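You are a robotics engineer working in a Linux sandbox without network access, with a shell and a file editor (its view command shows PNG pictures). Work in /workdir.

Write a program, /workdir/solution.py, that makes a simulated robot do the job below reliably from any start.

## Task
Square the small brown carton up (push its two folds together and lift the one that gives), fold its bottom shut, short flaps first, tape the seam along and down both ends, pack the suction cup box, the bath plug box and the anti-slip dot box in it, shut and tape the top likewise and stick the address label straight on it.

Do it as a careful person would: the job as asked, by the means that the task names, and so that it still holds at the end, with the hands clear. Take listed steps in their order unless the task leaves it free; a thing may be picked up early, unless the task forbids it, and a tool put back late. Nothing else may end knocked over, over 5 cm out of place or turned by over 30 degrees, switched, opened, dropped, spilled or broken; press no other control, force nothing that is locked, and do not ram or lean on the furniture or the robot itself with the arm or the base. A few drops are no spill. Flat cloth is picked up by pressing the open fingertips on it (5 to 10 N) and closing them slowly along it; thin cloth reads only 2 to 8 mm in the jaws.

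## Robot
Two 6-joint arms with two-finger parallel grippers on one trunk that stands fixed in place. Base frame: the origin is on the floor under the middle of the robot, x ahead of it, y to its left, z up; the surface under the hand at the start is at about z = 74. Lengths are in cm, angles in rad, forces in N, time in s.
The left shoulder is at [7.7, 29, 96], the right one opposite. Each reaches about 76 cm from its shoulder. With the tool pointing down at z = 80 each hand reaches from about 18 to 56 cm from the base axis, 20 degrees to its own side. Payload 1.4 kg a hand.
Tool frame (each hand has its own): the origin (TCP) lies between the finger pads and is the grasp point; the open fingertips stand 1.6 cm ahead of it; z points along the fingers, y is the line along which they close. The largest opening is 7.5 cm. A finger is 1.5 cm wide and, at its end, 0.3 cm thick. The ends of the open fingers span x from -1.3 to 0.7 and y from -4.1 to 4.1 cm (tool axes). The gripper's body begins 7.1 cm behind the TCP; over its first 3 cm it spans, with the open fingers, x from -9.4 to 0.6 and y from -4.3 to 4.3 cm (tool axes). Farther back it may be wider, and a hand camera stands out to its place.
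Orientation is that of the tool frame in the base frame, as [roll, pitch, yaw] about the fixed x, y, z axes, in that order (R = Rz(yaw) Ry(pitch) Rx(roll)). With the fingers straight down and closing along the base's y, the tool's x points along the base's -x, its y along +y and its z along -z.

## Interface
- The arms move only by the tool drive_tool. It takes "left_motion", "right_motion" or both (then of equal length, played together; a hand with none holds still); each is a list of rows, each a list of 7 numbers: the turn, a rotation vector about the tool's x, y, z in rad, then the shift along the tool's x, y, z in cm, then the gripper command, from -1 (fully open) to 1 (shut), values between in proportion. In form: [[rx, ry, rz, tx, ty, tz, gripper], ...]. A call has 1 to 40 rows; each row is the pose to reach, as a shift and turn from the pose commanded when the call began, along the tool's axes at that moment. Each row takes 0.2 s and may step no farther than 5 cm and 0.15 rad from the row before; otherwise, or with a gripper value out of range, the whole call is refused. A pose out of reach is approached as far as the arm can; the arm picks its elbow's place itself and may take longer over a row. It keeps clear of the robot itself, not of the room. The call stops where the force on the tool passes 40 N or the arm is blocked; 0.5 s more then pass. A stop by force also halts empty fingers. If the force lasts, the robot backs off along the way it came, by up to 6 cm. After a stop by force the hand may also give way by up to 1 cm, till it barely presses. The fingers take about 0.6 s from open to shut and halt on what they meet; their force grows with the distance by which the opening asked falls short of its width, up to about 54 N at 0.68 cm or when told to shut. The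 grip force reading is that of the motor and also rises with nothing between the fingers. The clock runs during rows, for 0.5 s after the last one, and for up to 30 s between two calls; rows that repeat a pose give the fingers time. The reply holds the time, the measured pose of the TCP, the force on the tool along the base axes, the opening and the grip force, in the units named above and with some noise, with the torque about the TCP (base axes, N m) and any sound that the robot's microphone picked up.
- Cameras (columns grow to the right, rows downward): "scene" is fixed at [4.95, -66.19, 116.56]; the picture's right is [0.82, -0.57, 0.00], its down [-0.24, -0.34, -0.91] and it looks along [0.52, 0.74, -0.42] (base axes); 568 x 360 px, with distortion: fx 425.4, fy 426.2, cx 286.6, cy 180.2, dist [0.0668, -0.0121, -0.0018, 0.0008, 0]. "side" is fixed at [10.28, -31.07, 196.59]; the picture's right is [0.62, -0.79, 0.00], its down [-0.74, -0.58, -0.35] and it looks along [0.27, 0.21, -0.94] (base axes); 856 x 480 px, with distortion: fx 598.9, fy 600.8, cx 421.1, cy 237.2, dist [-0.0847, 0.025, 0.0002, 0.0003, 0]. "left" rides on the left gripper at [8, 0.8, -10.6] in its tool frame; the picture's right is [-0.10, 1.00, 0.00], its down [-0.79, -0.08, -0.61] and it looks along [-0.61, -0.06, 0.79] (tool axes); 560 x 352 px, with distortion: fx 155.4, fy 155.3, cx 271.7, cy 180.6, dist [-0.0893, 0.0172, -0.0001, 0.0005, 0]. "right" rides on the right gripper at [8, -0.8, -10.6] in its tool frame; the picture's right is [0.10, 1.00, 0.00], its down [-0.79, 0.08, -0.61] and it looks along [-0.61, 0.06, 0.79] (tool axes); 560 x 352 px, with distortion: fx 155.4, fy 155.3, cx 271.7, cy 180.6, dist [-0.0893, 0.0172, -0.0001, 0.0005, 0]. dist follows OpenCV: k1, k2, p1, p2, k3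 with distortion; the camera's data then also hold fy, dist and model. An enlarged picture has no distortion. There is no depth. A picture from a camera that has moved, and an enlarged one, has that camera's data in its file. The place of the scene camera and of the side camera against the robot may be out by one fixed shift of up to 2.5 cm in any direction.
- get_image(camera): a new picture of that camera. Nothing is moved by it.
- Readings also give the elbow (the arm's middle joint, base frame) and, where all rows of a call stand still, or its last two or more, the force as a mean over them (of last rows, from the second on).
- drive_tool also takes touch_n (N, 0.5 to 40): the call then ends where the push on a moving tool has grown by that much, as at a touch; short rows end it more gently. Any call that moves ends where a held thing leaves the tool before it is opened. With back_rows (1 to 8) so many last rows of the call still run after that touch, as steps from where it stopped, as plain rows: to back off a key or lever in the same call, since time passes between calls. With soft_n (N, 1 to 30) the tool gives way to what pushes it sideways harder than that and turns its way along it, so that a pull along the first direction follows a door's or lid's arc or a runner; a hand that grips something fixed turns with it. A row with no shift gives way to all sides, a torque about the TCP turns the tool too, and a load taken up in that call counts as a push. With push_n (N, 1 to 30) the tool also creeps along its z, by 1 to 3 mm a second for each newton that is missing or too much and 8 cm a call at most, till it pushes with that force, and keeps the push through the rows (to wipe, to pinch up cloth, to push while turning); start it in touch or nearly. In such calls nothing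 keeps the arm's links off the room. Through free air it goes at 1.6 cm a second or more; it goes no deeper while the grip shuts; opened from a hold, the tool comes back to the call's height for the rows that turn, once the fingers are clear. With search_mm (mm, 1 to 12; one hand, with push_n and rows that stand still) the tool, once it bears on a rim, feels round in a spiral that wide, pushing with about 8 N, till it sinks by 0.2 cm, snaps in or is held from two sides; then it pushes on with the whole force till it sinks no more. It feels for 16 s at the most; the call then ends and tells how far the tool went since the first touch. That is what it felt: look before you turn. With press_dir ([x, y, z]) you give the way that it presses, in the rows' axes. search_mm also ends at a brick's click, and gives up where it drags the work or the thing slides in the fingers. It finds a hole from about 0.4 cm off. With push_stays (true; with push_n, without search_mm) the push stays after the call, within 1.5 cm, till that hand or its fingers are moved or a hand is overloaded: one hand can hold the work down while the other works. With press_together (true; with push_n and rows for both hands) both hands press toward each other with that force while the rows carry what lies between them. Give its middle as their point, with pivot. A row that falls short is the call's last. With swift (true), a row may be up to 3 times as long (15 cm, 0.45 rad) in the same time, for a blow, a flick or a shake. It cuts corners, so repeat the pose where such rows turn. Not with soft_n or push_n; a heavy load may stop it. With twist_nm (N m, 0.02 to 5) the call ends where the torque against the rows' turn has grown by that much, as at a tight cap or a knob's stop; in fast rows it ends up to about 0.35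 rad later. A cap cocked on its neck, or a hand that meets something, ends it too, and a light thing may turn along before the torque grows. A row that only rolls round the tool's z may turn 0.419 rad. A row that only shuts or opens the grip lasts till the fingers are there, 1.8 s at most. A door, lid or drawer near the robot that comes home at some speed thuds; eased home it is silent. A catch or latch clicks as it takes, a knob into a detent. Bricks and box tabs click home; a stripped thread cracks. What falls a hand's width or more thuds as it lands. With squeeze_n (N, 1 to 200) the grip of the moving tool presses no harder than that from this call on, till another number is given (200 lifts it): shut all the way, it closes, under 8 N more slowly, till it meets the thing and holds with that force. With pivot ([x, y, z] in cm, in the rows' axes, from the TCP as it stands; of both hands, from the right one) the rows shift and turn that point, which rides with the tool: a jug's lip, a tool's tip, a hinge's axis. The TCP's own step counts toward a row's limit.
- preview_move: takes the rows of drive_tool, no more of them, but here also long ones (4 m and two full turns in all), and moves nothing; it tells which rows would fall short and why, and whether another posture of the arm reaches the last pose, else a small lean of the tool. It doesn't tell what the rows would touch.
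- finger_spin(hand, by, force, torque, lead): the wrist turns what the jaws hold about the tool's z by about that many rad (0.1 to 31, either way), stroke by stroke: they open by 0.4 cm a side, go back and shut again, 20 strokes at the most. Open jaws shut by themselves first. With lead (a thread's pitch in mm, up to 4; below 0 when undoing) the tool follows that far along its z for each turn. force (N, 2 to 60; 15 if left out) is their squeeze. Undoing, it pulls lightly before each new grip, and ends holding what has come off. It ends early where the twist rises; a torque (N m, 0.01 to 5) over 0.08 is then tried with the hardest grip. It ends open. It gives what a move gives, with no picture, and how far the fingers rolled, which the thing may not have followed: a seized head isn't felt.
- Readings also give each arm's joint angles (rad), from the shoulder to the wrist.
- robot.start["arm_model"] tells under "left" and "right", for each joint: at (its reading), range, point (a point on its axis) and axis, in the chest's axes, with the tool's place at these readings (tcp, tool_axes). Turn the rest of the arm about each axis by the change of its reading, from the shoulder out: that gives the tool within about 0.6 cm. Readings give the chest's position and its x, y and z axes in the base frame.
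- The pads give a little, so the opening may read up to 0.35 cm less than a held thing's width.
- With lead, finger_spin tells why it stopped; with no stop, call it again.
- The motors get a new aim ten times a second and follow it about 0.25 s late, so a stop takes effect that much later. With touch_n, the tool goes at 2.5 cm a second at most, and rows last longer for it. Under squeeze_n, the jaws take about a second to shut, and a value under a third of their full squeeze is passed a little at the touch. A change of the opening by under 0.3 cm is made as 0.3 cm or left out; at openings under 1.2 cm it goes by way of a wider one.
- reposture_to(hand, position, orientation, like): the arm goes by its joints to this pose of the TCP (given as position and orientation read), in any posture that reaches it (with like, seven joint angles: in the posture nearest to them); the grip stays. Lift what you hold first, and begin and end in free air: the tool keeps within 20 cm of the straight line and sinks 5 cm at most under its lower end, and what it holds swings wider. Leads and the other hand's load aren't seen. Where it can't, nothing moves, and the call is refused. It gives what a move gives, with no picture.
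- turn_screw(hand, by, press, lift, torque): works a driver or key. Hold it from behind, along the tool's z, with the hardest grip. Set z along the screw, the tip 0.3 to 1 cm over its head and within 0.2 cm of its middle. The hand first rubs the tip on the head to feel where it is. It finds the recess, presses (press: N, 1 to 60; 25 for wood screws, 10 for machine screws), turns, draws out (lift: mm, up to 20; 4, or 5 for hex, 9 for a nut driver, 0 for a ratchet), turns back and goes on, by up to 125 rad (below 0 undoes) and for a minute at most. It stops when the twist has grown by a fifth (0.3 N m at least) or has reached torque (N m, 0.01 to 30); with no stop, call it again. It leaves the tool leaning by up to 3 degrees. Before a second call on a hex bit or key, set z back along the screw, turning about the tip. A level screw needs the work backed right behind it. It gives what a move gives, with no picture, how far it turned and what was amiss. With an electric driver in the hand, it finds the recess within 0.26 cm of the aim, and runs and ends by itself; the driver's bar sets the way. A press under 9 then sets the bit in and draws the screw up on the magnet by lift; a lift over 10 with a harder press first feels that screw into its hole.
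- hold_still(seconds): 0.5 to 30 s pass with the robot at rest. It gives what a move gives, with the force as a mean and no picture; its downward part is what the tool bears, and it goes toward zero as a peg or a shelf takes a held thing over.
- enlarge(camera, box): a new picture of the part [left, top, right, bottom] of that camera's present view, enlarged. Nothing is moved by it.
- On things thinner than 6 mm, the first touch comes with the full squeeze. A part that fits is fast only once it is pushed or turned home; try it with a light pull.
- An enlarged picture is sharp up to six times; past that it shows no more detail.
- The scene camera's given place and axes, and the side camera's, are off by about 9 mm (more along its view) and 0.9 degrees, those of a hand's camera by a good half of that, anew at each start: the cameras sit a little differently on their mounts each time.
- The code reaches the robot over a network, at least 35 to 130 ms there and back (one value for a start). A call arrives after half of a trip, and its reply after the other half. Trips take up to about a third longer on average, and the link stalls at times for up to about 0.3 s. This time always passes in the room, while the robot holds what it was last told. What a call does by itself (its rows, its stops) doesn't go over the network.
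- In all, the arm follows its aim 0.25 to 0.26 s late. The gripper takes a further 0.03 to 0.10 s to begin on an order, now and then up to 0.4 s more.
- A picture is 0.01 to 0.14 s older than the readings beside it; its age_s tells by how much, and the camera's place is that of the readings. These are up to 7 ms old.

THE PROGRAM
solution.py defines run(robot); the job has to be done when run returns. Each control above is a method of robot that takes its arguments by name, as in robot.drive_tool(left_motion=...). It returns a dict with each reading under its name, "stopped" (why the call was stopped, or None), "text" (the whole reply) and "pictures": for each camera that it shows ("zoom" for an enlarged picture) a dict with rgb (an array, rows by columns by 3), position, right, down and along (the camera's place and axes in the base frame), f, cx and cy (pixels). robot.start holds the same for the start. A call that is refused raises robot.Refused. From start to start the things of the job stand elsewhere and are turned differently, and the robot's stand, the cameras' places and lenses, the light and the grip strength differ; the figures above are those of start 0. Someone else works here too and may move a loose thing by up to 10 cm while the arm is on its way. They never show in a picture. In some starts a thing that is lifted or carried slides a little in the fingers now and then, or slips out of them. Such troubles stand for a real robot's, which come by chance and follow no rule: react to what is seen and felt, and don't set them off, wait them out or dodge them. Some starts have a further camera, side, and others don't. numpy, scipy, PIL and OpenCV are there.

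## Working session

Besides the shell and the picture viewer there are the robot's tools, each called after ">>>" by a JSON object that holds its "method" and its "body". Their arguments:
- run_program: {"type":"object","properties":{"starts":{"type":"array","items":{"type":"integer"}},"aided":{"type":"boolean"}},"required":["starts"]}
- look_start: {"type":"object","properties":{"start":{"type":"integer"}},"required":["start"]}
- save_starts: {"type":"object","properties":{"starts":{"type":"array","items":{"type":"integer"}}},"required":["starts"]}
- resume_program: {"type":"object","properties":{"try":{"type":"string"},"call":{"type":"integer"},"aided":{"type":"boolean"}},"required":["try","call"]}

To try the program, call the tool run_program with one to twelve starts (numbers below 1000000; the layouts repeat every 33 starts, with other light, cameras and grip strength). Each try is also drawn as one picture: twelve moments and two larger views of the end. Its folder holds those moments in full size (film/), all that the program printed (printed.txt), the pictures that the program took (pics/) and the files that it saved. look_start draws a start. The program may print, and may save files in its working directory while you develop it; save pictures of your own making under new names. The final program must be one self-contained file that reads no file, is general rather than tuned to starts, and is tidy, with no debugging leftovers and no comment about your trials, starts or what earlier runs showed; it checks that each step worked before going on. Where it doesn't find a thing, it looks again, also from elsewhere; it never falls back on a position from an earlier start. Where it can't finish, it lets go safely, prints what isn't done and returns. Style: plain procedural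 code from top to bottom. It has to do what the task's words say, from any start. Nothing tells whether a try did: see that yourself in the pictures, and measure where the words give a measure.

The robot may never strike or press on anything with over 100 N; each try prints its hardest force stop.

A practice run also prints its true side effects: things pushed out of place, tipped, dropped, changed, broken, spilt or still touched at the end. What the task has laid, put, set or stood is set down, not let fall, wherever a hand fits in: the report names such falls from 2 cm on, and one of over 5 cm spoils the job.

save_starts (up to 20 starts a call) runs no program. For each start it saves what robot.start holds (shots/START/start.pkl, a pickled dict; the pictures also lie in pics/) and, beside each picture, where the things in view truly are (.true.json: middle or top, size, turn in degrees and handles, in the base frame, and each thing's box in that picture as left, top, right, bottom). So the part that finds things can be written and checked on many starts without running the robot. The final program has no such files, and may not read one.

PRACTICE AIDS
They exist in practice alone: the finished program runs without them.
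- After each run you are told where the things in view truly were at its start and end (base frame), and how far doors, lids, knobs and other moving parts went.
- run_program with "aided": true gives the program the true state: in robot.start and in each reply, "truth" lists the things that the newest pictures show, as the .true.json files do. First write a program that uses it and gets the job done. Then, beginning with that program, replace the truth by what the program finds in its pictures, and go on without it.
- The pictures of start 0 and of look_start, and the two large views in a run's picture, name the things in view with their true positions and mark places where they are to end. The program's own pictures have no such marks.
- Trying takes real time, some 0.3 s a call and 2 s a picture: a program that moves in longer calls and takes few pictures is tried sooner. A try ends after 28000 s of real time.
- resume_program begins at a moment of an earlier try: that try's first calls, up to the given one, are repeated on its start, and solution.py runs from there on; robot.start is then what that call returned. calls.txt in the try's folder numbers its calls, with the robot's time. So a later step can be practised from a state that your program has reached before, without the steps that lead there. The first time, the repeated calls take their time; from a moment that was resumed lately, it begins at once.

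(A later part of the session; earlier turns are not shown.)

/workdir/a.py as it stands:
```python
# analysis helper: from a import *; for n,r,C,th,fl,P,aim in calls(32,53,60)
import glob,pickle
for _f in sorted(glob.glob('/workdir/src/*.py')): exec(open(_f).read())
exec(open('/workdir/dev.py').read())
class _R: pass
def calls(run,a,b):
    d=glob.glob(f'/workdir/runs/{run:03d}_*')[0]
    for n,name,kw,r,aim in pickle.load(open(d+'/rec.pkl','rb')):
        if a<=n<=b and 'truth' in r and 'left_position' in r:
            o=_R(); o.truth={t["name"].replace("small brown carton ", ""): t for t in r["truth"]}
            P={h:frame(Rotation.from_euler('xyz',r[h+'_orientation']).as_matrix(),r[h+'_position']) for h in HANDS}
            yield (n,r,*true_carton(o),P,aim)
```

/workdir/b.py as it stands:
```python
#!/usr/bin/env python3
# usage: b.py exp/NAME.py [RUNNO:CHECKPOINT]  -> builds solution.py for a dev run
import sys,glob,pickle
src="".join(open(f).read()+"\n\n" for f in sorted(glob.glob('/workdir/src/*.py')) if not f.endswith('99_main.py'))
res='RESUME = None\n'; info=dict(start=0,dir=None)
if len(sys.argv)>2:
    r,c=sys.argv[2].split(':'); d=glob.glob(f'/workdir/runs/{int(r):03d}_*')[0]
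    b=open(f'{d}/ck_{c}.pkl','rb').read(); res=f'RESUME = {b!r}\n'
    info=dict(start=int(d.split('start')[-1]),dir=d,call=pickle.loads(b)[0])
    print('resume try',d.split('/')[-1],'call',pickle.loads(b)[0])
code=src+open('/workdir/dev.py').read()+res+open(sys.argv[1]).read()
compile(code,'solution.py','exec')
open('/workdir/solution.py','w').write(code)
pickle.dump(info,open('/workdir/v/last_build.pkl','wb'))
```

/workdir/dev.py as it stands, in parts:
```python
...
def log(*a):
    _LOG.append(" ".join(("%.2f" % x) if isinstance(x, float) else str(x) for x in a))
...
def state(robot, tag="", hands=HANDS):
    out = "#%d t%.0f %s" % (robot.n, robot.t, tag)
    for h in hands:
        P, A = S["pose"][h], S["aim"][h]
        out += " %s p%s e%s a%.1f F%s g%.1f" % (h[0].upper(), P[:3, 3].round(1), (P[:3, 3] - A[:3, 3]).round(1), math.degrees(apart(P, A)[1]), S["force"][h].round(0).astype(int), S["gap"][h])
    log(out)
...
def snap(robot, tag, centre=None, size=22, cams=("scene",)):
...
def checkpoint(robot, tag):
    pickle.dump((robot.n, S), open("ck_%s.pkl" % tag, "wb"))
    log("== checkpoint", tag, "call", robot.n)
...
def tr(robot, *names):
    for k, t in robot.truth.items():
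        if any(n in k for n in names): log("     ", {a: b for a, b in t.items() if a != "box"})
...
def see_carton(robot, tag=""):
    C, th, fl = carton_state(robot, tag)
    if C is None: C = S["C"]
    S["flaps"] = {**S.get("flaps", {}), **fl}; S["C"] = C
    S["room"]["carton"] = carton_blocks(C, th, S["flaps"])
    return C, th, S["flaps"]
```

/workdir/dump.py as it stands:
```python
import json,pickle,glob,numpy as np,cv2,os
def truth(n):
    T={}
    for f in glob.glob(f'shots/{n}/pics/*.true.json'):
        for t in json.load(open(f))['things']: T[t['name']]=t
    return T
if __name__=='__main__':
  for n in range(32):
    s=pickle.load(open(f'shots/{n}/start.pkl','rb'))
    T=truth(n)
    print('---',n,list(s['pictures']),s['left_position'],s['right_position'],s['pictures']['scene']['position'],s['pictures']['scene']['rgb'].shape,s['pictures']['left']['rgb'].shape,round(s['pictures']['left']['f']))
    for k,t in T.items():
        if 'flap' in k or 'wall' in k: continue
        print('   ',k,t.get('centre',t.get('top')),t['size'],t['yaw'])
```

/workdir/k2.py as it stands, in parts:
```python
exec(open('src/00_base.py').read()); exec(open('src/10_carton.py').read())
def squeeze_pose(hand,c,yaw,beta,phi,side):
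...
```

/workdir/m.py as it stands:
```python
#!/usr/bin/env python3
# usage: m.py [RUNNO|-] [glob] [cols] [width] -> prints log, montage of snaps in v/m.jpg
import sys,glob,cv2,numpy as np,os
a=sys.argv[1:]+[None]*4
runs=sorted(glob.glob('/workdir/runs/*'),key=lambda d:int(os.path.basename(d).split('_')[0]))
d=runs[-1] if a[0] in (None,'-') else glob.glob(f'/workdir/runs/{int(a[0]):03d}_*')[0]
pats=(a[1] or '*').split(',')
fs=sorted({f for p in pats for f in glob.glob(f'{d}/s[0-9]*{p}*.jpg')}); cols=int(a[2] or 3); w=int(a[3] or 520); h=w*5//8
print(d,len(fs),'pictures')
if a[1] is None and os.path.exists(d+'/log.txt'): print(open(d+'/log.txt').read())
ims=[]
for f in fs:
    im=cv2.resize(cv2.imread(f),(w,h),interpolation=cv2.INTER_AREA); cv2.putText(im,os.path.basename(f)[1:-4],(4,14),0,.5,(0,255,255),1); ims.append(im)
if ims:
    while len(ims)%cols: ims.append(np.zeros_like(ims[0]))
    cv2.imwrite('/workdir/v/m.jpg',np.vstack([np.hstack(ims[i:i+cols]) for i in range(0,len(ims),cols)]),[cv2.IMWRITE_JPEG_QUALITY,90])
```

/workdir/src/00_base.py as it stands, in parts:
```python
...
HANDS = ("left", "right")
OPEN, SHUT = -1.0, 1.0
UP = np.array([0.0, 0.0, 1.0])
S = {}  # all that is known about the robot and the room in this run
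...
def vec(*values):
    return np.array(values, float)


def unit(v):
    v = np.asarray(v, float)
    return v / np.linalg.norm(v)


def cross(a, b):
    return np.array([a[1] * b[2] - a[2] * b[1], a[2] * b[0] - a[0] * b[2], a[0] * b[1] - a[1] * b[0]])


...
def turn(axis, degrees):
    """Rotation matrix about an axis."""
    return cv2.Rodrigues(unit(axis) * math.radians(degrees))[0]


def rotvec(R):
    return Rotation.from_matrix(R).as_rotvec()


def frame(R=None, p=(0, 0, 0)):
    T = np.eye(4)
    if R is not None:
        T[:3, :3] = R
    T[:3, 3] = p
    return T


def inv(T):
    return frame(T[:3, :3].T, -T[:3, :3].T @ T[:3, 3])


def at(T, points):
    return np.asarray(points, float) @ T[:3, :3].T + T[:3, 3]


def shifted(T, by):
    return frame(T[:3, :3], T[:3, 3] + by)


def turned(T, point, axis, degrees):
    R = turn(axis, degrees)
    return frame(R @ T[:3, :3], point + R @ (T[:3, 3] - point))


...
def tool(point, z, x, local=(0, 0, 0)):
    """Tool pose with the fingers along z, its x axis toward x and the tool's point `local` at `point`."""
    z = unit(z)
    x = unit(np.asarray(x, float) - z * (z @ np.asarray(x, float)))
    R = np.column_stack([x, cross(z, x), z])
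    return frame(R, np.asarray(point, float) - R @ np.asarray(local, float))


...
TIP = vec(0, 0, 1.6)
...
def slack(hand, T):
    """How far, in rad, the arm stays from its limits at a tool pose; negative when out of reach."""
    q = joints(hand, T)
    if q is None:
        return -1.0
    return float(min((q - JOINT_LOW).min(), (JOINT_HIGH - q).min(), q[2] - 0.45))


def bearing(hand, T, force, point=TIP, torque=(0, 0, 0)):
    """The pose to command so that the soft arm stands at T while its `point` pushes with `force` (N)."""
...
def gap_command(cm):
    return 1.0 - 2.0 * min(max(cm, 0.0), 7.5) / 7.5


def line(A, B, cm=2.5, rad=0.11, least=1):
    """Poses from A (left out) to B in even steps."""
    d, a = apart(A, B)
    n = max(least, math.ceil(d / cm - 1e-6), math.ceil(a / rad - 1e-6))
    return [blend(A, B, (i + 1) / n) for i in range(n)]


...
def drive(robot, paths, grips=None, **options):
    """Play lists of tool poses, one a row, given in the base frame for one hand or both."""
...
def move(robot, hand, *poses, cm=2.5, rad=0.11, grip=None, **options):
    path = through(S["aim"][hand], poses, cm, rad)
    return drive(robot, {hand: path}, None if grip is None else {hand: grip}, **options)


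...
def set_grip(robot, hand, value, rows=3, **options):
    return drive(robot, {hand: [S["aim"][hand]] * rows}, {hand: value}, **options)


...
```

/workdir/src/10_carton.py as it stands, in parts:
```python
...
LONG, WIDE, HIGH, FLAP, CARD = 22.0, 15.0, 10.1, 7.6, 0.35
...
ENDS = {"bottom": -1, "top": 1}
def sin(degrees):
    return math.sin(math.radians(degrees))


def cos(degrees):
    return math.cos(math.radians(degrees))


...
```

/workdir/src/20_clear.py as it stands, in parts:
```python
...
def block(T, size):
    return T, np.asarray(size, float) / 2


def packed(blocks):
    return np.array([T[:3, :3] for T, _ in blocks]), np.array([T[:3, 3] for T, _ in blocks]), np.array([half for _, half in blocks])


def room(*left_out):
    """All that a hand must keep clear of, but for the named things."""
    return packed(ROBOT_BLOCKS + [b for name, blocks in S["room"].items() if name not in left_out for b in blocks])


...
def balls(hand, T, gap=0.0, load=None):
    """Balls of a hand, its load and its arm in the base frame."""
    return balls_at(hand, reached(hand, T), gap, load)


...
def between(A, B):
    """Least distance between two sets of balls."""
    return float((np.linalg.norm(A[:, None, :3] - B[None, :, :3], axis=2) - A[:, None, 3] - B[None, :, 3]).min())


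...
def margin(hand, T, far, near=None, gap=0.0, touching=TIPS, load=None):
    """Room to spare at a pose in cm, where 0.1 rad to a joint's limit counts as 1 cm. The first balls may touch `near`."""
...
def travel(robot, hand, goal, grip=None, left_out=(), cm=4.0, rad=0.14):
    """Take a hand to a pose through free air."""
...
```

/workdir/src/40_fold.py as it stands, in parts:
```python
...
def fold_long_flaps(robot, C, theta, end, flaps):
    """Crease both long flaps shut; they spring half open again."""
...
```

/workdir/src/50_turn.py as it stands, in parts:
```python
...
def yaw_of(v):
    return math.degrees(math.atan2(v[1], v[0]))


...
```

View /workdir/v/top0.jpg

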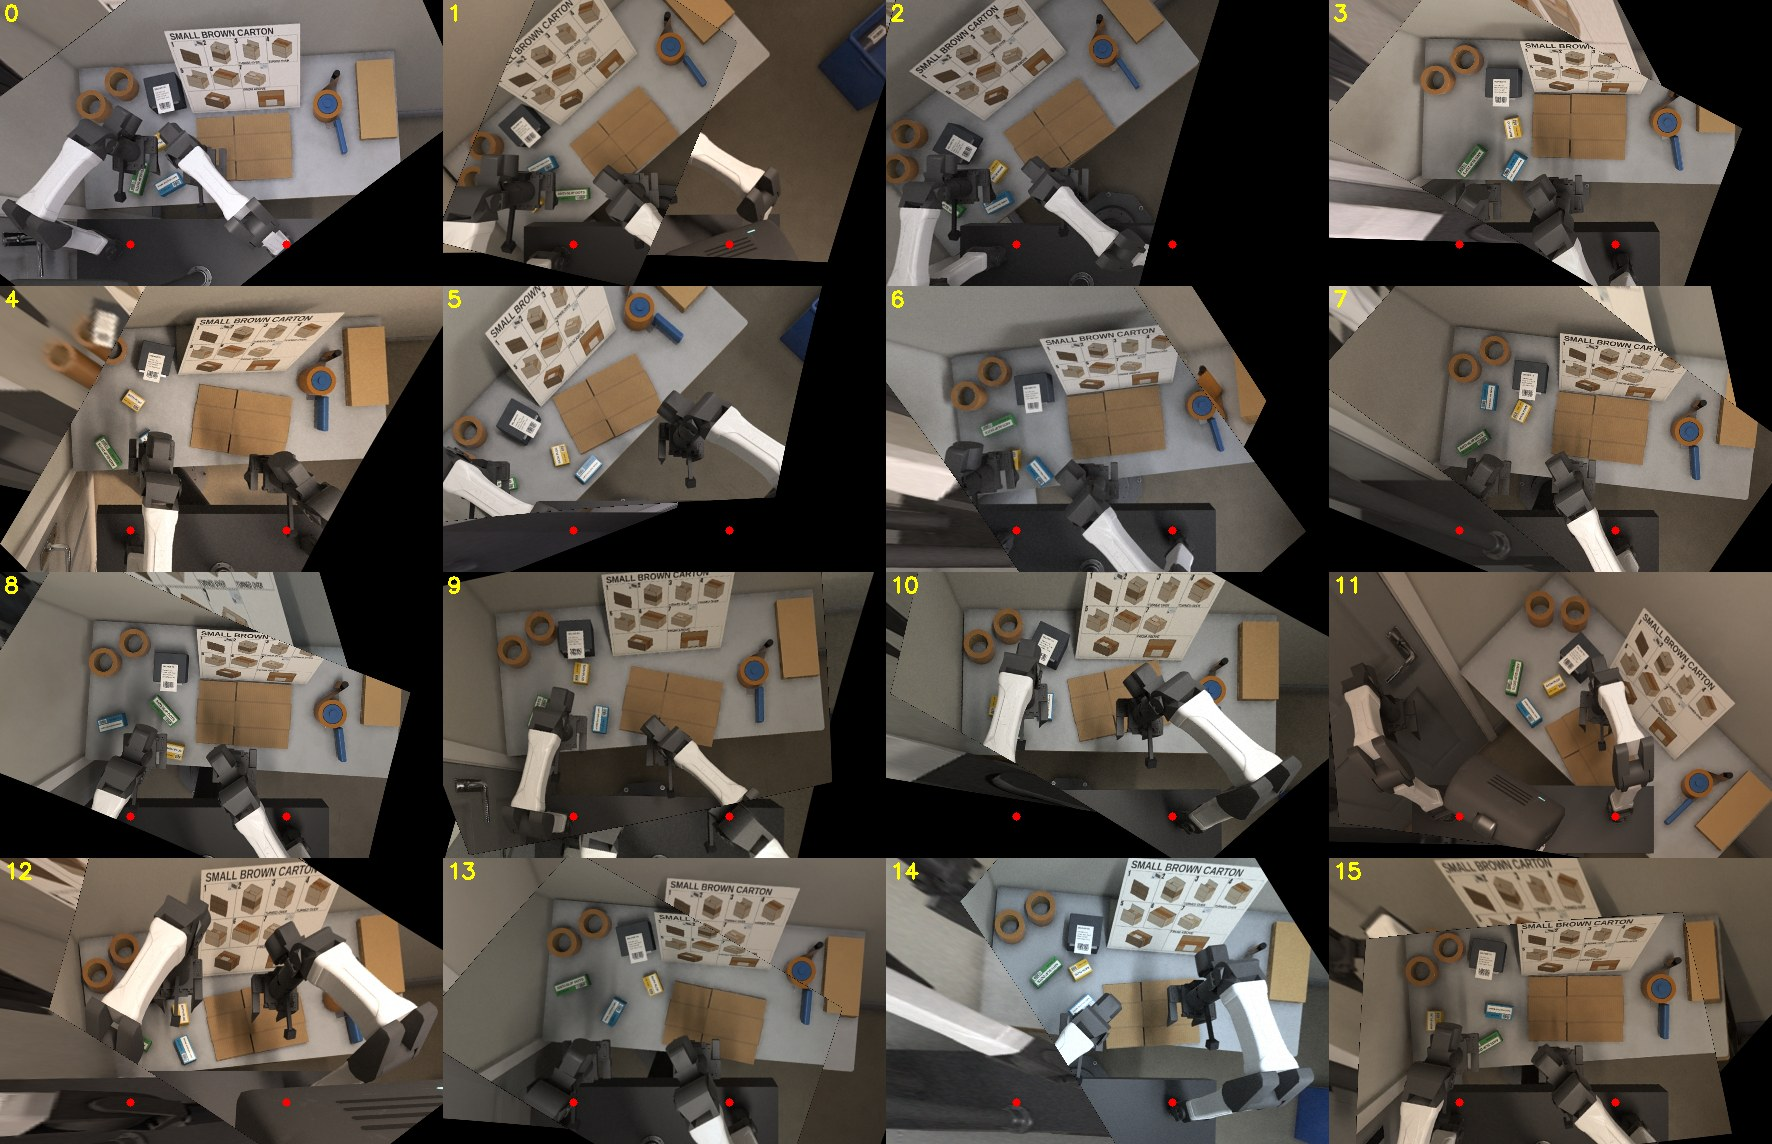

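```bash
cd /workdir && python3 - <<'E'
s=open('src/00_base.py').read()
s=s.replace("q[2] - 0.45))","q[2] - 0.45, 2.9 - q[2]))")
open('src/00_base.py','w').write(s)
E
cat > src/60_tape.py <<'E'
# ---------------------------------------------------------------- taping
# The gun's frame: origin in the middle of the roll, x toward the nose, z along the roll's axis (up as it lies).

ROLLER, ROLLER_RADIUS = vec(10.55, -5.86, 0), 1.15
GUN_CENTRE, GUN_WEIGHT = vec(-1.5, -1, 0), 4.5
GUN_BALLS = np.array([(10.4, -5.6, z, 1.3) for z in (-1.4, 1.4)] + [(8, -4.3, z, 1.6) for z in (-1.2, 1.2)] + [(5.5, -3, 0, 2.7)]
                     + [(3.4 * cos(a), 3.4 * sin(a), z, 2.1) for a in range(0, 360, 45) for z in (-0.8, 0.8)]
                     + [(x, -2.8, 0, 1.8) for x in (-8, -11, -14, -17)])


def gun_blocks(G):
    return [block(G, (11, 11, 5.8)), block(G @ frame(None, (7, -3.8, 0)), (9.5, 6.5, 5.8)), block(G @ frame(None, (-12, -2.8, 0)), (13, 2.4, 5.8))]


def gun_grip(way, lean, x=-8.0):
    """Tool pose on the gun's handle; the hand's camera is over the roll (way 1) or away from it (way -1)."""
    return tool((x, -2.8, -0.5), (sin(lean), 0, -cos(lean)), (way, 0, 0))


def take_gun(robot, G, grip):
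    S["room"]["gun"] = gun_blocks(G)
    T = G @ grip
    travel(robot, "right", shifted(T, -T[:3, 2] * 6), gap_command(6))
    move(robot, "right", T, cm=1.5)
    set_grip(robot, "right", SHUT, 5)
    S["held"] = inv(G) @ S["pose"]["right"]
    S["load"]["right"] = np.column_stack([at(inv(S["held"]), GUN_BALLS[:, :3]), GUN_BALLS[:, 3]])
    del S["room"]["gun"]
    move(robot, "right", gun_aim(G), gun_aim(shifted(G, UP * 5)))


def gun_aim(G, force=(0, 0, 0)):
    """The pose to command so that the held gun stands at G and its roller pushes with a force."""
    T, roller = G @ S["held"], at(G, ROLLER)
    return bearing("right", T, vec(*force) + UP * GUN_WEIGHT, at(inv(T), roller), cross(at(G, GUN_CENTRE) - roller, UP * GUN_WEIGHT) / 100)


def lay_gun(robot, G):
    travel(robot, "right", gun_aim(shifted(G, UP * 5)))
    move(robot, "right", gun_aim(shifted(G, UP * 0.5)), G @ S["held"], cm=1.2)
    set_grip(robot, "right", gap_command(6))
    S["load"].pop("right")
    S["room"]["gun"] = gun_blocks(G)
    move(robot, "right", shifted(S["aim"]["right"], -S["aim"]["right"][:3, 2] * 6))


def seam_frame(C, end):
    """Origin in the middle of the shut flaps, x along the seam to the left, z up."""
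    along = C[:3, 1] * np.sign(C[1, 1])
    return frame(turn(UP, yaw_of(along)), at(C, (0, 0, ENDS[end] * (HIGH + CARD) / 2)))


def rolling(B, along, height, tilt):
    """The gun with its roller's axis at a place in the seam's frame; tilt 0 has the nose down, more has it forward."""
    x, y = vec(sin(tilt), 0, -cos(tilt)), vec(-cos(tilt), 0, -sin(tilt))
    R = np.column_stack([x, y, cross(x, y)])
    return B @ frame(R, vec(along, 0, height) - R @ ROLLER)


def straddle(B, hold, height):
    along, lean, sign = hold
    return B @ tool((along, 0, height), (-sin(lean), 0, -cos(lean)), (sign, 0, 0), TIP)


def hold_flaps(robot, B):
    """Press both long flaps shut with the left hand, a fingertip on each."""
    far, near = room("carton"), packed(S["room"]["carton"])
    gun = balls("right", rolling(B, 0, ROLLER_RADIUS, 0) @ gun_grip(1, 10), 2.2, np.column_stack([at(inv(gun_grip(1, 10)), GUN_BALLS[:, :3]), GUN_BALLS[:, 3]]))
    options = []
    for hold in [(along, lean, sign) for along in (6, 8) for lean in range(0, 51, 10) for sign in (1, -1)]:
        spare = min(margin("left", straddle(B, hold, 7), far, near, 7.5), margin("left", straddle(B, hold, 0), far, None, 3))
        if spare > 0:
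            options.append((min(spare, 1.5, between(gun, balls("left", straddle(B, hold, 0), 3)) / 2) - hold[1] / 100, hold))
    worth, hold = max(options)
    log("! hold", worth, hold)
    travel(robot, "left", straddle(B, hold, 7), OPEN)
    move(robot, "left", straddle(B, hold, 4), bearing("left", straddle(B, hold, 2.5), -UP * 8), cm=1)
    drive(robot, {"left": line(S["aim"]["left"], bearing("left", straddle(B, hold, 0), -UP * 15), least=8)}, {"left": gap_command(3)})
    return hold
E
cat > exp/h1.py <<'E'
def experiment(robot):
    C, th, fl = see_carton(robot)
    S["dev_centre"] = vec(40, -14, 90)
    fold_long_flaps(robot, C, th, "bottom", fl)
    C, th, fl = see_carton(robot); checkpoint(robot, "long")
    G = frame(turn(UP, 12), (56.2, -48, 76.9)) @ frame(None, (3.6, 0.75, 0))
    G2 = shifted(turned(G, at(G, (-18, -3, 0)), UP, 36), vec(-3, -2, 0))
    take_gun(robot, G, gun_grip(-1, 25, -8.5)); lay_gun(robot, G2); tr(robot, "gun")
    take_gun(robot, G2, gun_grip(1, 10)); tr(robot, "gun")
    checkpoint(robot, "gun")
    B = S["B"] = seam_frame(C, "bottom")
    S["hold"] = hold_flaps(robot, B); state(robot, "held", ["left"])
    C, th, fl = see_carton(robot)
    S["B"] = B = seam_frame(C, "bottom")
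    travel(robot, "right", gun_aim(rolling(B, -16, -5, 0)))
    state(robot, "ready"); snap(robot, "ready", size=30, cams=("scene", "side", "left", "right"))
    checkpoint(robot, "ready")
E
./b.py exp/h1.py 32:short && ./dry.py
```

```text
resume try 032_start0 call 50
! long 0.52 {'left': (1, 50, -45), 'right': (-1, 45, 0)}
! hold 1.20 (8, 30, 1)
real time 1 s, calls 81, sim 68 s
```

>>> {"method": "resume_program", "body": {"try": "032_start0", "call": 50, "aided": true}}

```text
start 0: the program ran to its end; ended at 162 s after 22 calls; force stops 0; side effects: order gun is still touched; picture: runs/036_start0/film.png
truly, at the start (base frame, cm): suction cup box middle [30.2, 14.2, 75.8], turned -61.0 degrees; small brown carton inside top [39.8, -7.0, 81.8], turned -87.0 degrees; bath plug box middle [47.3, 17.1, 75.5], turned 116.0 degrees; anti-slip dot box middle [32.8, 26.1, 75.3], turned 164.0 degrees; address label middle [60.8, 14.3, 81.5], turned -78.0 degrees; small brown carton left bottom flap middle [35.6, -3.7, 74.8], turned to 0.0 degrees (shut 90.0, open 0.0); small brown carton front bottom flap middle [35.4, -7.3, 74.2], turned to 0.0 degrees (shut 90.0, open 0.0); small brown carton back bottom flap middle [36.1, -22.2, 75.1], turned to 0.0 degrees (shut 90.0, open 0.0); small brown carton left wall middle [44.1, -3.3, 74.8], turned to 2.0 degrees (shut 90.0, open 0.0); small brown carton right bottom flap middle [36.6, -25.7, 74.4], turned to -0.0 degrees (shut 90.0, open 0.0); small brown carton back wall middle [44.9, -21.8, 75.1], turned to 178.0 degrees (shut 90.0, open 0.0); small brown carton right wall middle [45.1, -25.3, 74.4], turned to 2.0 degrees (shut 90.0, open 0.0); small brown carton left top flap middle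 [52.6, -2.9, 74.8], turned to 0.0 degrees (shut 90.0, open 0.0); small brown carton front top flap middle [53.1, -6.4, 74.2], turned to 0.0 degrees (shut 90.0, open 0.0); small brown carton back top flap middle [53.8, -21.4, 75.1], turned to 0.0 degrees (shut 90.0, open 0.0); label feeder middle [64.1, 15.0, 77.7], turned -78.0 degrees
truly, at the end (base frame, cm): small brown carton middle [31.9, -17.8, 86.6], turned -62.0 degrees; suction cup box middle [30.2, 14.2, 75.8], turned -61.0 degrees; small brown carton inside top [38.7, -14.3, 91.1], turned -62.0 degrees; bath plug box middle [47.3, 17.1, 75.5], turned 116.0 degrees; anti-slip dot box middle [32.8, 26.1, 75.3], turned 164.0 degrees; address label middle [60.8, 14.3, 81.5], turned -78.0 degrees; small brown carton back bottom flap middle [45.1, -11.7, 95.4], turned to 12.7 degrees (shut 90.0, open 0.0); blue tape gun middle [47.7, -42.9, 81.9], turned 49.0 degrees; small brown carton back wall middle [45.8, -11.3, 86.6], turned to 92.6 degrees (shut 90.0, open 0.0); small brown carton right bottom flap middle [42.4, -21.0, 91.1], turned to 92.9 degrees (shut 90.0, open 0.0); small brown carton left bottom flap middle [35.3, -8.1, 91.3], turned to 90.6 degrees (shut 90.0, open 0.0); small brown carton front bottom flap middle [34.4, -16.5, 94.3], turned to 48.1 degrees (shut 90.0, open 0.0); small brown carton right wall middle [44.1, -24.4, 86.6], turned to 87.4 degrees (shut 90.0, open 0.0); small brown carton left wall middle [33.7, -4.6, 86.6], turned to 87.4 degrees (shut 90.0, open 0.0); small brown carton back top flap middle [45.8, -11.3, 77.8], turned to 1.2 degrees (shut 90.0, open 0.0); small brown carton right top flap middle [44.1, -24.5, 78.2], turned to 0.0 degrees (shut 90.0, open 0.0)
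truly, parts that move: small brown carton left bottom flap turns from 90 (shut) to 0 (open) degrees: 0 at the start, 0 to 101.4 on the way, 90.6 at the end; small brown carton front bottom flap turns from 90 (shut) to 0 (open) degrees: 0 at the start, -1.4 to 90.3 on the way, 48.1 at the end; small brown carton back bottom flap turns from 90 (shut) to 0 (open) degrees: 0 at the start, -1.4 to 25.6 on the way, 12.7 at the end; small brown carton left wall turns from 90 (shut) to 0 (open) degrees: 2 at the start, 2 to 87.4 on the way, 87.4 at the end; small brown carton right bottom flap turns from 90 (shut) to 0 (open) degrees: -0 at the start, -0 to 102.1 on the way, 92.9 at the end; small brown carton back wall turns from 90 (shut) to 0 (open) degrees: 178 at the start, 92.6 to 178 on the way, 92.6 at the end; small brown carton right wall turns from 90 (shut) to 0 (open) degrees: 2 at the start, 2 to 87.4 on the way, 87.4 at the end; small brown carton left top flap turns from 90 (shut) to 0 (open) degrees: 0 at the start, 0 to 0 on the way, -0 at the end
```

```bash
cd /workdir && ./m.py - | cut -c1-220
```

```text
/workdir/runs/036_start0 2 pictures
      wall 87 | bot LRFB 101 102  -1  -1 | top  -0   0   1   ? | c [ 39.  -15.6  86.6] y [-0.55  0.84 -0.  ] z [-0. -0. -1.]
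! long 0.52 {'left': (1, 50, -45), 'right': (-1, 45, 0)}
      push (0, 4.7, 0, 0) [ 0.5  0.3 -0.8] [-0.1 -0.  -0.4]
      wall 87 | bot LRFB  99  99   2   1 | top  -0   ?   1   0 | c [ 38.7 -15.7  86.7] y [-0.55  0.84  0.  ] z [ 0.  0. -1.]
      push (2, 4.7, 6, 0) [ 1.4  0.9 -1. ] [-0.4 -0.1 -0.4]
      wall 87 | bot LRFB  96  96  18  14 | top  -0   ?   0   0 | c [ 39.  -15.4  86.7] y [-0.55  0.84  0.  ] z [-0.  0. -1.]
      push (4.8, 4.7, 8, 2) [ 0.2 -0.7  1.1] [-0.2 -0.  -0.6]
      wall 87 | bot LRFB  96  95  49  26 | top  -0   ?   0   4 | c [ 39.2 -15.6  86.6] y [-0.53  0.85  0.  ] z [-0.  0. -1.]
      push (4.8, 2.5, 4, 7) [ 0.8 -0.5  1.5] [ 0.2 -0.2 -0.1]
      wall 87 | bot LRFB  91  93  67  17 | top  -0   ?   0   3 | c [ 39.1 -15.6  86.6] y [-0.53  0.85  0.  ] z [-0.  0. -1.]
      push (4.8, 0, 2, 11) [ 1.3 -0.4  3.8] [ 0.2 -0.1 -0.1]
      wall 87 | bot LRFB  91  93  90  16 | top  -0   ?  -1   4 | c [ 39.2 -15.5  86.6] y [-0.52  0.85  0.  ] z [-0.  0. -1.]
#58 t129 shut L p[ 45.4 -11.8  93.4] e[ 3.2 -2.3 11.1] a15.7 F[-3  4 23] g7.4 R p[ 33.4 -19.1  90.3] e[3.8 1.4 4.4] a13.0 F[-3 -1 14] g6.6
   #60 drive_tool stopped in row 11 (left hand): the held thing left the tool; the commanded pose is now the measured one
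      push (0, 6, 0, 0) [-2.6 -2.6 -1.5] [ 3.8  2.4 -3.4]
      wall 87 | bot LRFB  91  93  64  13 | top  -0   ?  -1   4 | c [ 39.2 -15.5  86.6] y [-0.52  0.85  0.  ] z [-0.  0. -1.]
      wall 87 | bot LRFB  91  93  64  13 | top  -0   ?  -1   4 | c [ 39.2 -15.5  86.6] y [-0.52  0.85  0.  ] z [-0.  0. -1.]
== checkpoint long call 60
      {'name': 'blue tape gun', 'centre': [47.3, -42.8, 76.9], 'size': [30.7, 12.5, 5.8], 'yaw': 49.0, 'tilt': 0, 'foot_top_z': [74.0, 79.8], 'handles': [[42.4, -51.0, 76.9]]}
      {'name': 'blue tape gun', 'centre': [47.7, -42.9, 81.9], 'size': [30.7, 12.5, 5.8], 'yaw': 49.0, 'tilt': 0, 'foot_top_z': [78.8, 84.9], 'handles': [[42.8, -51.1, 81.8]]}
== checkpoint gun call 72
! hold 1.20 (8, 30, 1)
Traceback (most recent call last):
  File "solution.py", line 883, in run
    experiment(robot)
    ~~~~~~~~~~^^^^^^^
  File "solution.py", line 967, in experiment
    S["hold"] = hold_flaps(robot, B); state(robot, "held", ["left"])
                ~~~~~~~~~~^^^^^^^^^^
  File "solution.py", line 802, in hold_flaps
    travel(robot, "left", straddle(B, hold, 7), OPEN)
    ~~~~~~^^^^^^^^^^^^^^^^^^^^^^^^^^^^^^^^^^^^^^^^^^^
  File "solution.py", line 482, in travel
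    way = route(hand, S["aim"][hand], goal, gap, room(*left_out))
  File "solution.py", line 463, in route
    raise Failed("the %s hand finds no free way" % hand)
<run_path>.Failed: the left hand finds no free way

real time 68 s, calls 72, sim 162 s
```

View /workdir/v/m.jpg

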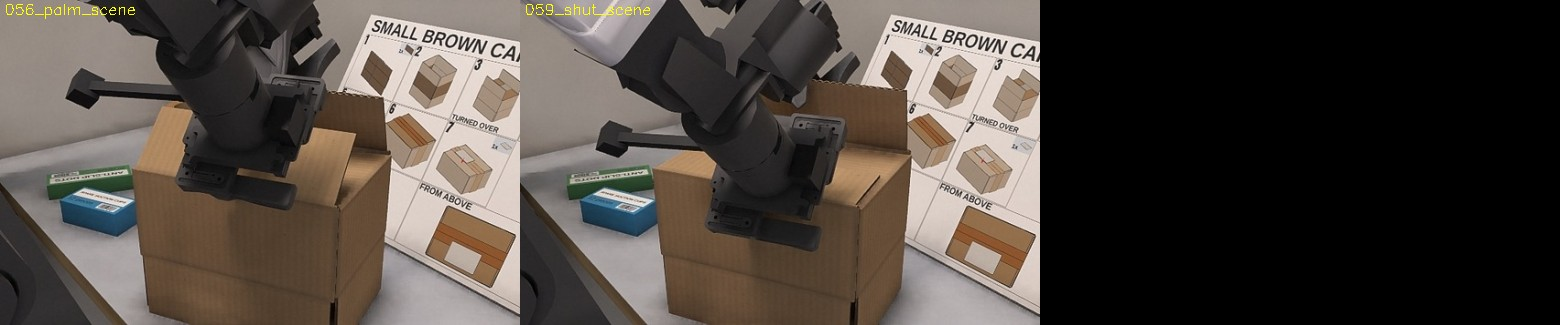

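```bash
cd /workdir && python3 - <<'E'
import json,pickle
j=json.load(open('shots/0/pics/000_right.true.json')); print({k:v for k,v in j.items() if k!='things'})
for t in j['things'][:9]: print(t)
R=pickle.load(open('runs/017_start0/rec.pkl','rb'))
for n,name,kw,r,aim in R:
    if name=='get_image': print(kw,[k for k in r if not k.startswith(('left','right'))],r['truth'][:1]); break
s=pickle.load(open('shots/0/start.pkl','rb')); print({k:v for k,v in s['pictures']['right'].items() if k!='rgb'})
E
```

```text
{'time_s': 0.0}
{'name': 'suction cup box', 'centre': [30.2, 14.2, 75.8], 'size': [10.0, 5.2, 3.6], 'yaw': -61.0, 'tilt': 0, 'foot_top_z': [74.0, 77.6], 'box': [339, 113, 393, 157]}
{'name': 'small brown carton inside', 'top': [39.8, -7.0, 81.8], 'size': [20.8, 13.8], 'yaw': -87.0}
{'name': 'bath plug box', 'centre': [47.3, 17.1, 75.5], 'size': [7.5, 5.5, 3.0], 'yaw': 116.0, 'tilt': 0, 'foot_top_z': [74.0, 77.0], 'box': [337, 178, 361, 199]}
{'name': 'anti-slip dot box', 'centre': [32.8, 26.1, 75.3], 'size': [13.0, 4.5, 2.6], 'yaw': 164.0, 'tilt': 0, 'foot_top_z': [74.0, 76.6], 'box': [374, 122, 433, 176]}
{'name': 'address label', 'centre': [60.8, 14.3, 81.5], 'size': [6.0, 10.0, 0.0], 'yaw': -78.0, 'tilt': 0, 'foot_top_z': [81.4, 81.6]}
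{'name': 'small brown carton left bottom flap', 'centre': [35.6, -3.7, 74.8], 'handles': [[32.7, -6.3, 74.9]], 'moves': 'turns', 'axis': [0.05, -1.0, 0.03], 'pivot': [39.4, -3.6, 74.8], 'now': 0.0, 'shut_open': [90.0, 0.0], 'box': [254, 129, 317, 161]}
{'name': 'small brown carton front bottom flap', 'centre': [35.4, -7.3, 74.2], 'handles': [[32.2, -3.8, 74.2]], 'moves': 'turns', 'axis': [-0.05, 1.0, 0.0], 'pivot': [39.2, -7.1, 74.2], 'now': 0.0, 'shut_open': [90.0, 0.0], 'box': [223, 125, 317, 156]}
{'name': 'small brown carton back bottom flap', 'centre': [36.1, -22.2, 75.1], 'handles': [[33.3, -25.9, 75.1]], 'moves': 'turns', 'axis': [0.05, -1.0, 0.0], 'pivot': [39.9, -22.1, 75.1], 'now': 0.0, 'shut_open': [90.0, 0.0], 'box': [158, 122, 252, 159]}
{'name': 'small brown carton left wall', 'centre': [44.1, -3.3, 74.8], 'moves': 'turns', 'axis': [-1.0, -0.05, 0.0], 'pivot': [44.4, -10.8, 74.9], 'now': 2.0, 'shut_open': [90.0, 0.0], 'box': [253, 158, 312, 188]}
{'camera': 'right'} ['stopped', 'text', 'taken', 'truth'] [{'name': 'suction cup box', 'centre': [30.2, 14.2, 75.8], 'size': [10.0, 5.2, 3.6], 'yaw': -61.0, 'tilt': 0, 'foot_top_z': [74.0, 77.6]}]
{'position': array([ 18.41,  -8.09, 110.  ]), 'right': array([-0.1015,  0.9947,  0.0175]), 'down': array([0.7856, 0.0694, 0.6148]), 'along': array([ 0.6103,  0.0761, -0.7885]), 'f': 155.4, 'cx': 271.7, 'cy': 180.6, 'fy': 155.3, 'dist': array([-0.0893,  0.0172, -0.0001,  0.0005,  0.    ]), 'model': 'radial', 'age_s': 0.024}
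```

```bash
cd /workdir && cat > calib.py <<'E'
from a import *
import json
def cam_T(c): return frame(np.column_stack([c['right'],c['down'],c['along']]),c['position'])
def orth(T): return frame(Rotation.from_matrix(T[:3,:3]).as_matrix(),T[:3,3])
def proj(c,T,P):
    d=at(inv(T),P); x,y=d[:,0]/d[:,2],d[:,1]/d[:,2]; k=c.get('dist',[0]*5); r=x*x+y*y; g=1+k[0]*r+k[1]*r*r+k[4]*r**3
    return np.c_[c['f']*(x*g+2*k[2]*x*y+k[3]*(r+2*x*x))+c['cx'],c.get('fy',c['f'])*(y*g+k[2]*(r+2*y*y)+2*k[3]*x*y)+c['cy']]
CUBE=np.array([(x,y,z) for x in(-.5,.5) for y in(-.5,.5) for z in(-.5,.5)])
def corners(t):
    n=t['name']
    if 'flap' in n:
        a=unit(t['axis']); d=np.array(t['centre'])-t['pivot']; d=unit(d-a*(a@d)); w=21.1 if ('front' in n or 'back' in n) else 14.1
        return np.array(t['centre'])+CUBE*[w,7.6,.35]@np.array([a,d,cross(a,d)])
    if 'carton' in n or 'gun' in n or 'size' not in t or len(t['size'])<3: return None
    return np.array(t['centre'])+(CUBE*t['size'])@turn(UP,t['yaw']).T
def solve(c,things,shape):
    T0=orth(cam_T(c)); obs=[(corners(t),np.array(t['box'],float)) for t in things if 'box' in t and corners(t) is not None]
    obs=[(P,b) for P,b in obs if b[0]>1 and b[1]>1 and b[2]<shape[1]-2 and b[3]<shape[0]-2]
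    if len(obs)<4: return None
    def T(x): return frame(cv2.Rodrigues(x[:3])[0]@T0[:3,:3],T0[:3,3]+x[3:6])
    def res(x):
        out=[]
        for P,b in obs:
            u=proj(c,T(x),P); out+=list(np.r_[u.min(0),u.max(0)]-b)
        return np.r_[out,x[3:6]/5]
    r=least_squares(res,np.zeros(6),loss='soft_l1',f_scale=.6)
    return T0,T(r.x),np.sqrt(np.mean(r.fun**2)),len(obs),r
if __name__=='__main__':
  for n in range(16):
    s=pickle.load(open(f'shots/{n}/start.pkl','rb')); line_=f'{n:2d}'
    for cam,c in s['pictures'].items():
        o=solve(c,json.load(open(f'shots/{n}/pics/000_{cam}.true.json'))['things'],c['rgb'].shape)
        if o is None: continue
        T0,T1,rms,k,r=o; rv=np.degrees(rotvec(T1[:3,:3]@T0[:3,:3].T))
        p=s[cam+'_position'] if cam in HANDS else vec(42,-12,80)
        e=at(T1@inv(T0),p)-p
        print(n,cam.ljust(5),k,'rms %.2f'%rms,'rot',rv.round(1),'cam',(T1-T0)[:3,3].round(1),'tcp/work',e.round(1))
E
python3 calib.py
```

```text
0 scene 11 rms 4.97 rot [ 0.7 -0.1  1.1] cam [ 0.  -1.8  0.3] tcp/work [-0.9 -0.6  1.1]
0 right 9 rms 5.55 rot [-1.  -1.   0.5] cam [ 0.8 -0.4 -1. ] tcp/work [ 1.  -0.5 -0.9]
0 left  10 rms 1.24 rot [-3.9 -3.6 -1.1] cam [-1.4 -0.3 -0.4] tcp/work [-0.8 -1.1  0.2]
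0 side  11 rms 12.11 rot [ 0.4 -0.5 -0.3] cam [-0.4 -1.4 -0.2] tcp/work [ 0.8 -0.6  0.2]
1 scene 11 rms 12.72 rot [-0.5  0.7 -0.1] cam [2.  0.2 2.6] tcp/work [ 1.  -0.7  2.6]
1 right 10 rms 4.58 rot [ 1.1 -2.2  2.3] cam [-1.6  0.5  0.8] tcp/work [-1.2  1.   1.1]
1 left  11 rms 6.62 rot [-0.6 -1.7 -3.7] cam [-1.1  0.2 -0.1] tcp/work [-0.8 -0.4  0.1]
1 side  11 rms 10.35 rot [-0.7  1.4 -0.7] cam [3.2 2.7 2.3] tcp/work [-0.1  0.7  1.7]
2 scene 11 rms 5.40 rot [-0.1  1.3 -0.1] cam [0.5 0.6 0.6] tcp/work [-0.   0.6  0.6]
2 right 9 rms 5.21 rot [-2.   0.6 -0.8] cam [ 1.1 -0.  -0.4] tcp/work [ 1.  -0.5 -0.5]
2 left  10 rms 4.81 rot [-1.4 -3.3  2. ] cam [-1.5 -0.2  0.5] tcp/work [-0.9 -0.2  1. ]
2 side  11 rms 11.55 rot [-0.8 -0.5 -0.1] cam [ 0.1 -1.   2.3] tcp/work [ 1.2 -2.8  2.2]
3 scene 11 rms 12.62 rot [ 0.2  0.6 -0.1] cam [-0.4  2.3  0.5] tcp/work [-0.7  2.4  0.3]
3 right 8 rms 2.95 rot [-2.7  1.1  3.1] cam [-0.  -1.1  0.7] tcp/work [-0.3 -1.2  0.5]
3 left  9 rms 5.35 rot [-1.1 -1.3 -0.8] cam [-0.6  0.  -0.9] tcp/work [-0.4 -0.3 -0.7]
3 side  10 rms 9.69 rot [ 0.3 -0.9 -0.2] cam [-1.5 -0.2  1.4] tcp/work [-0.2  0.4  1. ]
4 scene 9 rms 6.95 rot [0.1 0.4 0.5] cam [-0.7 -0.2  1.1] tcp/work [-1.3  0.3  0.8]
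4 right 8 rms 2.19 rot [ 3.2 -1.4 -0.3] cam [-0.1 -0.  -1.4] tcp/work [ 0.2  0.5 -1.1]
4 left  9 rms 1.10 rot [-1.9 -4.3 -1.7] cam [-0.9  0.2 -0.3] tcp/work [-0.1 -0.4  0.3]
4 side  10 rms 8.77 rot [ 0.3 -0.2 -0.1] cam [-1.4  0.4  1.1] tcp/work [-1.2  1.   0.8]
5 scene 11 rms 5.84 rot [ 0.5 -1.5 -0.3] cam [-1.1  1.5 -0.5] tcp/work [-0.1  1.7  0.1]
5 right 7 rms 4.18 rot [-3.8  2.9 -1.2] cam [ 1.3 -0.2  0. ] tcp/work [ 0.8 -1.1 -0.4]
5 left  10 rms 5.21 rot [-1.5 -0.6  0.2] cam [-0.4 -1.2 -0.3] tcp/work [-0.3 -1.4 -0.2]
5 side  10 rms 12.62 rot [3.4 2.4 1.2] cam [ 3.4 -4.9  1.7] tcp/work [-0.   1.5 -1.3]
6 scene 11 rms 4.00 rot [ 0.7 -0.7 -0.3] cam [-1.3  0.5  0.2] tcp/work [-0.5  0.8  1.8]
6 right 8 rms 0.58 rot [-1.4 -0.1  1.7] cam [-0.1 -1.1  0.1] tcp/work [-0.1 -1.1  0. ]
6 left  10 rms 0.95 rot [-2.1 -1.9  5.2] cam [-0.7 -0.   0.5] tcp/work [-0.3  0.4  0.8]
6 side  11 rms 8.89 rot [ 0.2 -0.5 -0.4] cam [-2.3 -0.5  1.1] tcp/work [-1.6 -0.1  1. ]
7 scene 10 rms 4.66 rot [-0.   0.4  0. ] cam [1.7 1.1 0. ] tcp/work [ 1.3  1.1 -0.5]
7 right 8 rms 2.85 rot [-1.  -0.2 -2. ] cam [-0.2  0.4 -0.1] tcp/work [-0.1 -0.  -0.1]
7 left  9 rms 4.55 rot [ 0.3 -2.8 -4.1] cam [-0.1  0.2 -1.3] tcp/work [ 0.4 -0.4 -0.9]
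7 side  10 rms 9.43 rot [ 0.1 -0.6  0.1] cam [0.3 0.6 1.8] tcp/work [1.3 0.7 1.7]
8 scene 11 rms 5.38 rot [-0.2 -0.7 -1.3] cam [ 1.2 -1.   0.6] tcp/work [ 2.8 -2.1  1. ]
8 right 10 rms 11.31 rot [-0.5  0.1 -3.1] cam [ 0.   0.5 -1.3] tcp/work [ 0.1 -0.  -1.4]
8 left  10 rms 1.04 rot [ 1.1  3.  -0.7] cam [0.9 1.  0.8] tcp/work [0.4 1.1 0.4]
8 side  11 rms 6.97 rot [ 0.4 -0.2 -0. ] cam [ 1.7 -1.4  1.8] tcp/work [ 2.1 -0.6  1.7]
9 scene 10 rms 6.41 rot [-0.4 -1.1  0.9] cam [-0.4  0.1 -1.1] tcp/work [ 2.2 -0.4 -0.5]
9 right 7 rms 1.92 rot [ 2.8 -0.2 -0.7] cam [-0.3 -0.6 -0.3] tcp/work [-0.2 -0.2 -0.2]
9 left  9 rms 4.62 rot [ 2.1  0.4 -1. ] cam [ 0.2 -0.3 -0.7] tcp/work [ 0.1 -0.1 -0.7]
9 side  10 rms 4.60 rot [-0.3 -1.2  0.9] cam [-1.   1.2  1.1] tcp/work [1.5 0.5 0.9]
10 scene 10 rms 5.15 rot [-0.4 -0.5 -0.2] cam [ 1.3 -0.1 -1. ] tcp/work [ 1.7 -0.4 -1. ]
10 right 8 rms 4.61 rot [-2.3 -0.7 -1.6] cam [ 0.9  0.2 -0.5] tcp/work [ 1.1 -0.4 -0.4]
10 left  9 rms 1.91 rot [-0.9  3.9  0.7] cam [ 0.8 -0.3  1.1] tcp/work [ 0.1 -0.4  0.6]
10 side  10 rms 13.31 rot [-1.4  0.7 -0.5] cam [1.  0.8 0.9] tcp/work [-0.3 -1.6  1.4]
11 scene 10 rms 14.91 rot [-0.7 -1.   0.3] cam [-2.1 -0.8  1.5] tcp/work [-2.  -0.8  1.3]
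11 right 8 rms 10.90 rot [-1.8 -1.2 -3. ] cam [-0.4  1.4  0.7] tcp/work [-0.1  0.6  0.9]
11 left  5 rms 0.50 rot [-0.6  0.4  7.2] cam [-0.7 -1.8  0.6] tcp/work [-0.7 -0.9  0.5]
11 side  10 rms 13.89 rot [-3.7  4.2  0. ] cam [ 7.6  8.1 12.5] tcp/work [-1.8 -0.2  9.3]
12 scene 10 rms 4.70 rot [ 0.2  0.5 -0.6] cam [0.3 2.  0.3] tcp/work [1.1 1.9 0.5]
12 right 10 rms 9.48 rot [ 1.9 -1.1  1.8] cam [-1.4 -0.7 -0.7] tcp/work [-1.2 -0.1 -0.5]
12 left  10 rms 3.77 rot [0.6 2.1 1.8] cam [-0.1  0.7  1.1] tcp/work [-0.4  1.1  0.8]
12 side  9 rms 11.48 rot [ 0.2 -0.   0.3] cam [-0.4  0.6  0.4] tcp/work [-0.3  1.2  0.4]
13 scene 11 rms 5.44 rot [ 0.3 -0.1 -0.1] cam [-1.8  1.4 -0. ] tcp/work [-1.6  1.9 -0. ]
13 right 11 rms 8.14 rot [-2.5 -4.   1.1] cam [-3.  -0.2 -1. ] tcp/work [-2.3 -0.5 -0.5]
13 left  11 rms 7.04 rot [-1.8 -2.4  1.9] cam [-1.6 -0.  -1.1] tcp/work [-1.1 -0.1 -0.7]
13 side  11 rms 6.94 rot [-0.3  0.2 -0.1] cam [-0.7  2.1  2.1] tcp/work [-1.2  1.3  2. ]
14 scene 11 rms 7.85 rot [-0.5  0.7  0.8] cam [ 0.5 -2.6  0. ] tcp/work [-1.4 -2.3 -1.4]
14 right 9 rms 11.96 rot [1.1 8.4 0.9] cam [ 1.  -1.5  0.2] tcp/work [-0.6 -1.2 -0.9]
14 left  9 rms 4.75 rot [ 2.4  0.2 -2.5] cam [ 1.5 -0.2 -0.2] tcp/work [ 1.4 -0.1 -0.2]
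14 side  10 rms 8.67 rot [-0.6  1.2  0.6] cam [ 2.  -0.9  0.3] tcp/work [ 0.4 -1.7  0.3]
15 scene 11 rms 5.48 rot [-0.  -0.1  0.1] cam [ 1.1  1.2 -0.4] tcp/work [ 1.4  1.1 -0.4]
15 right 8 rms 1.55 rot [0.4 0.2 1.4] cam [ 0.1 -0.6  0.2] tcp/work [ 0.  -0.3  0.1]
15 left  10 rms 1.83 rot [0.1 2.8 1. ] cam [ 1.5  0.1 -0.2] tcp/work [ 1.   0.3 -0.6]
15 side  11 rms 6.54 rot [-0.7  0.  -0.8] cam [0.4 0.6 1.7] tcp/work [ 1.5 -1.7  0.7]
```

```bash
cd /workdir && python3 - <<'E'
from calib import *
for n,cam in ((0,'side'),(1,'scene'),(8,'right')):
    s=pickle.load(open(f'shots/{n}/start.pkl','rb')); c=s['pictures'][cam]; th=json.load(open(f'shots/{n}/pics/000_{cam}.true.json'))['things']
    T0,T1,rms,k,r=solve(c,th,c['rgb'].shape)
    for t in th:
        if 'box' in t and corners(t) is not None:
            u=proj(c,T1,corners(t)); print(t['name'][-20:].ljust(20),t['box'],(np.r_[u.min(0),u.max(0)]-t['box']).round(1))
    print()
E
```

```text
suction cup box      [280, 227, 334, 261] [ 0.4  0.2 -0.2  1.1]
bath plug box        [330, 165, 353, 193] [-1.6 -0.7 15.2  4.9]
anti-slip dot box    [244, 190, 305, 230] [ 0.1 -9.7  1.9  1.9]
address label        [372, 110, 417, 155] [ 0.3 -0.1 -0.1  0.6]
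ton left bottom flap [391, 261, 426, 309] [-40.  -16.7  -0.3  -0.2]
on front bottom flap [390, 283, 432, 331] [-39.6 -36.5  20.4  -0.6]
ton back bottom flap [407, 283, 513, 372] [ 0.2  0.3  0.2 -0.7]
carton left top flap [397, 186, 470, 246] [ 0.7  0.1 -0.  -0.2]
arton front top flap [418, 186, 473, 245] [-19.3  -0.2  24.4  18.4]
carton back top flap [455, 219, 558, 301] [-0.   0.6 -0.7  0.1]
label feeder         [368, 92, 437, 163] [-2.6 -1.2  0.2  5. ]

suction cup box      [165, 87, 207, 136] [-11.1  -0.1  -0.    0.8]
bath plug box        [95, 120, 129, 137] [  1.  -23.3   9.1   2.5]
anti-slip dot box    [130, 145, 174, 208] [-1.8 -0.8  0.9  0.7]
address label        [204, 41, 250, 89] [-0.   0.2 -0.2  0.5]
on front bottom flap [228, 235, 267, 285] [-50.8 -28.7  17.2   0.3]
ton left bottom flap [219, 219, 255, 267] [-41.2 -15.1   0.1  -0.1]
ton back bottom flap [238, 237, 352, 321] [ 2.1  0.1 -0.9 -0.4]
carton left top flap [218, 137, 292, 195] [ 0.3  0.   0.1 -0.5]
arton front top flap [235, 136, 295, 194] [-15.6   0.5  26.8  14.7]
label feeder         [199, 22, 271, 97] [-2.5 -0.9  0.7  4.7]
carton back top flap [280, 164, 387, 240] [ 0.5  0.  -0.3 -0.3]

suction cup box      [422, 163, 484, 194] [-1.2 -0.1 -0.  -1. ]
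bath plug box        [356, 104, 413, 147] [0.9 1.6 0.2 1. ]
anti-slip dot box    [349, 163, 386, 208] [ 0.4 -0.2  0.2 -0.3]
on front bottom flap [232, 122, 337, 159] [ 0.1 -0.1 -0.8  6.5]
ton left bottom flap [264, 129, 337, 168] [ 0.3 -0.1 -0.7 -0.2]
ton back bottom flap [155, 113, 264, 161] [ 0.1  4.2 -0.6 -0.1]
carton left top flap [259, 194, 306, 215] [ 0.7 -1.5  7.8 -0.2]
arton front top flap [258, 194, 261, 211] [-22.8  -4.8  52.1   3.6]
carton back top flap [178, 187, 259, 213] [-0.5 -0.8 -1.   0.2]
label feeder         [352, 214, 368, 230] [-39.   -4.6   3.6  23.3]
```

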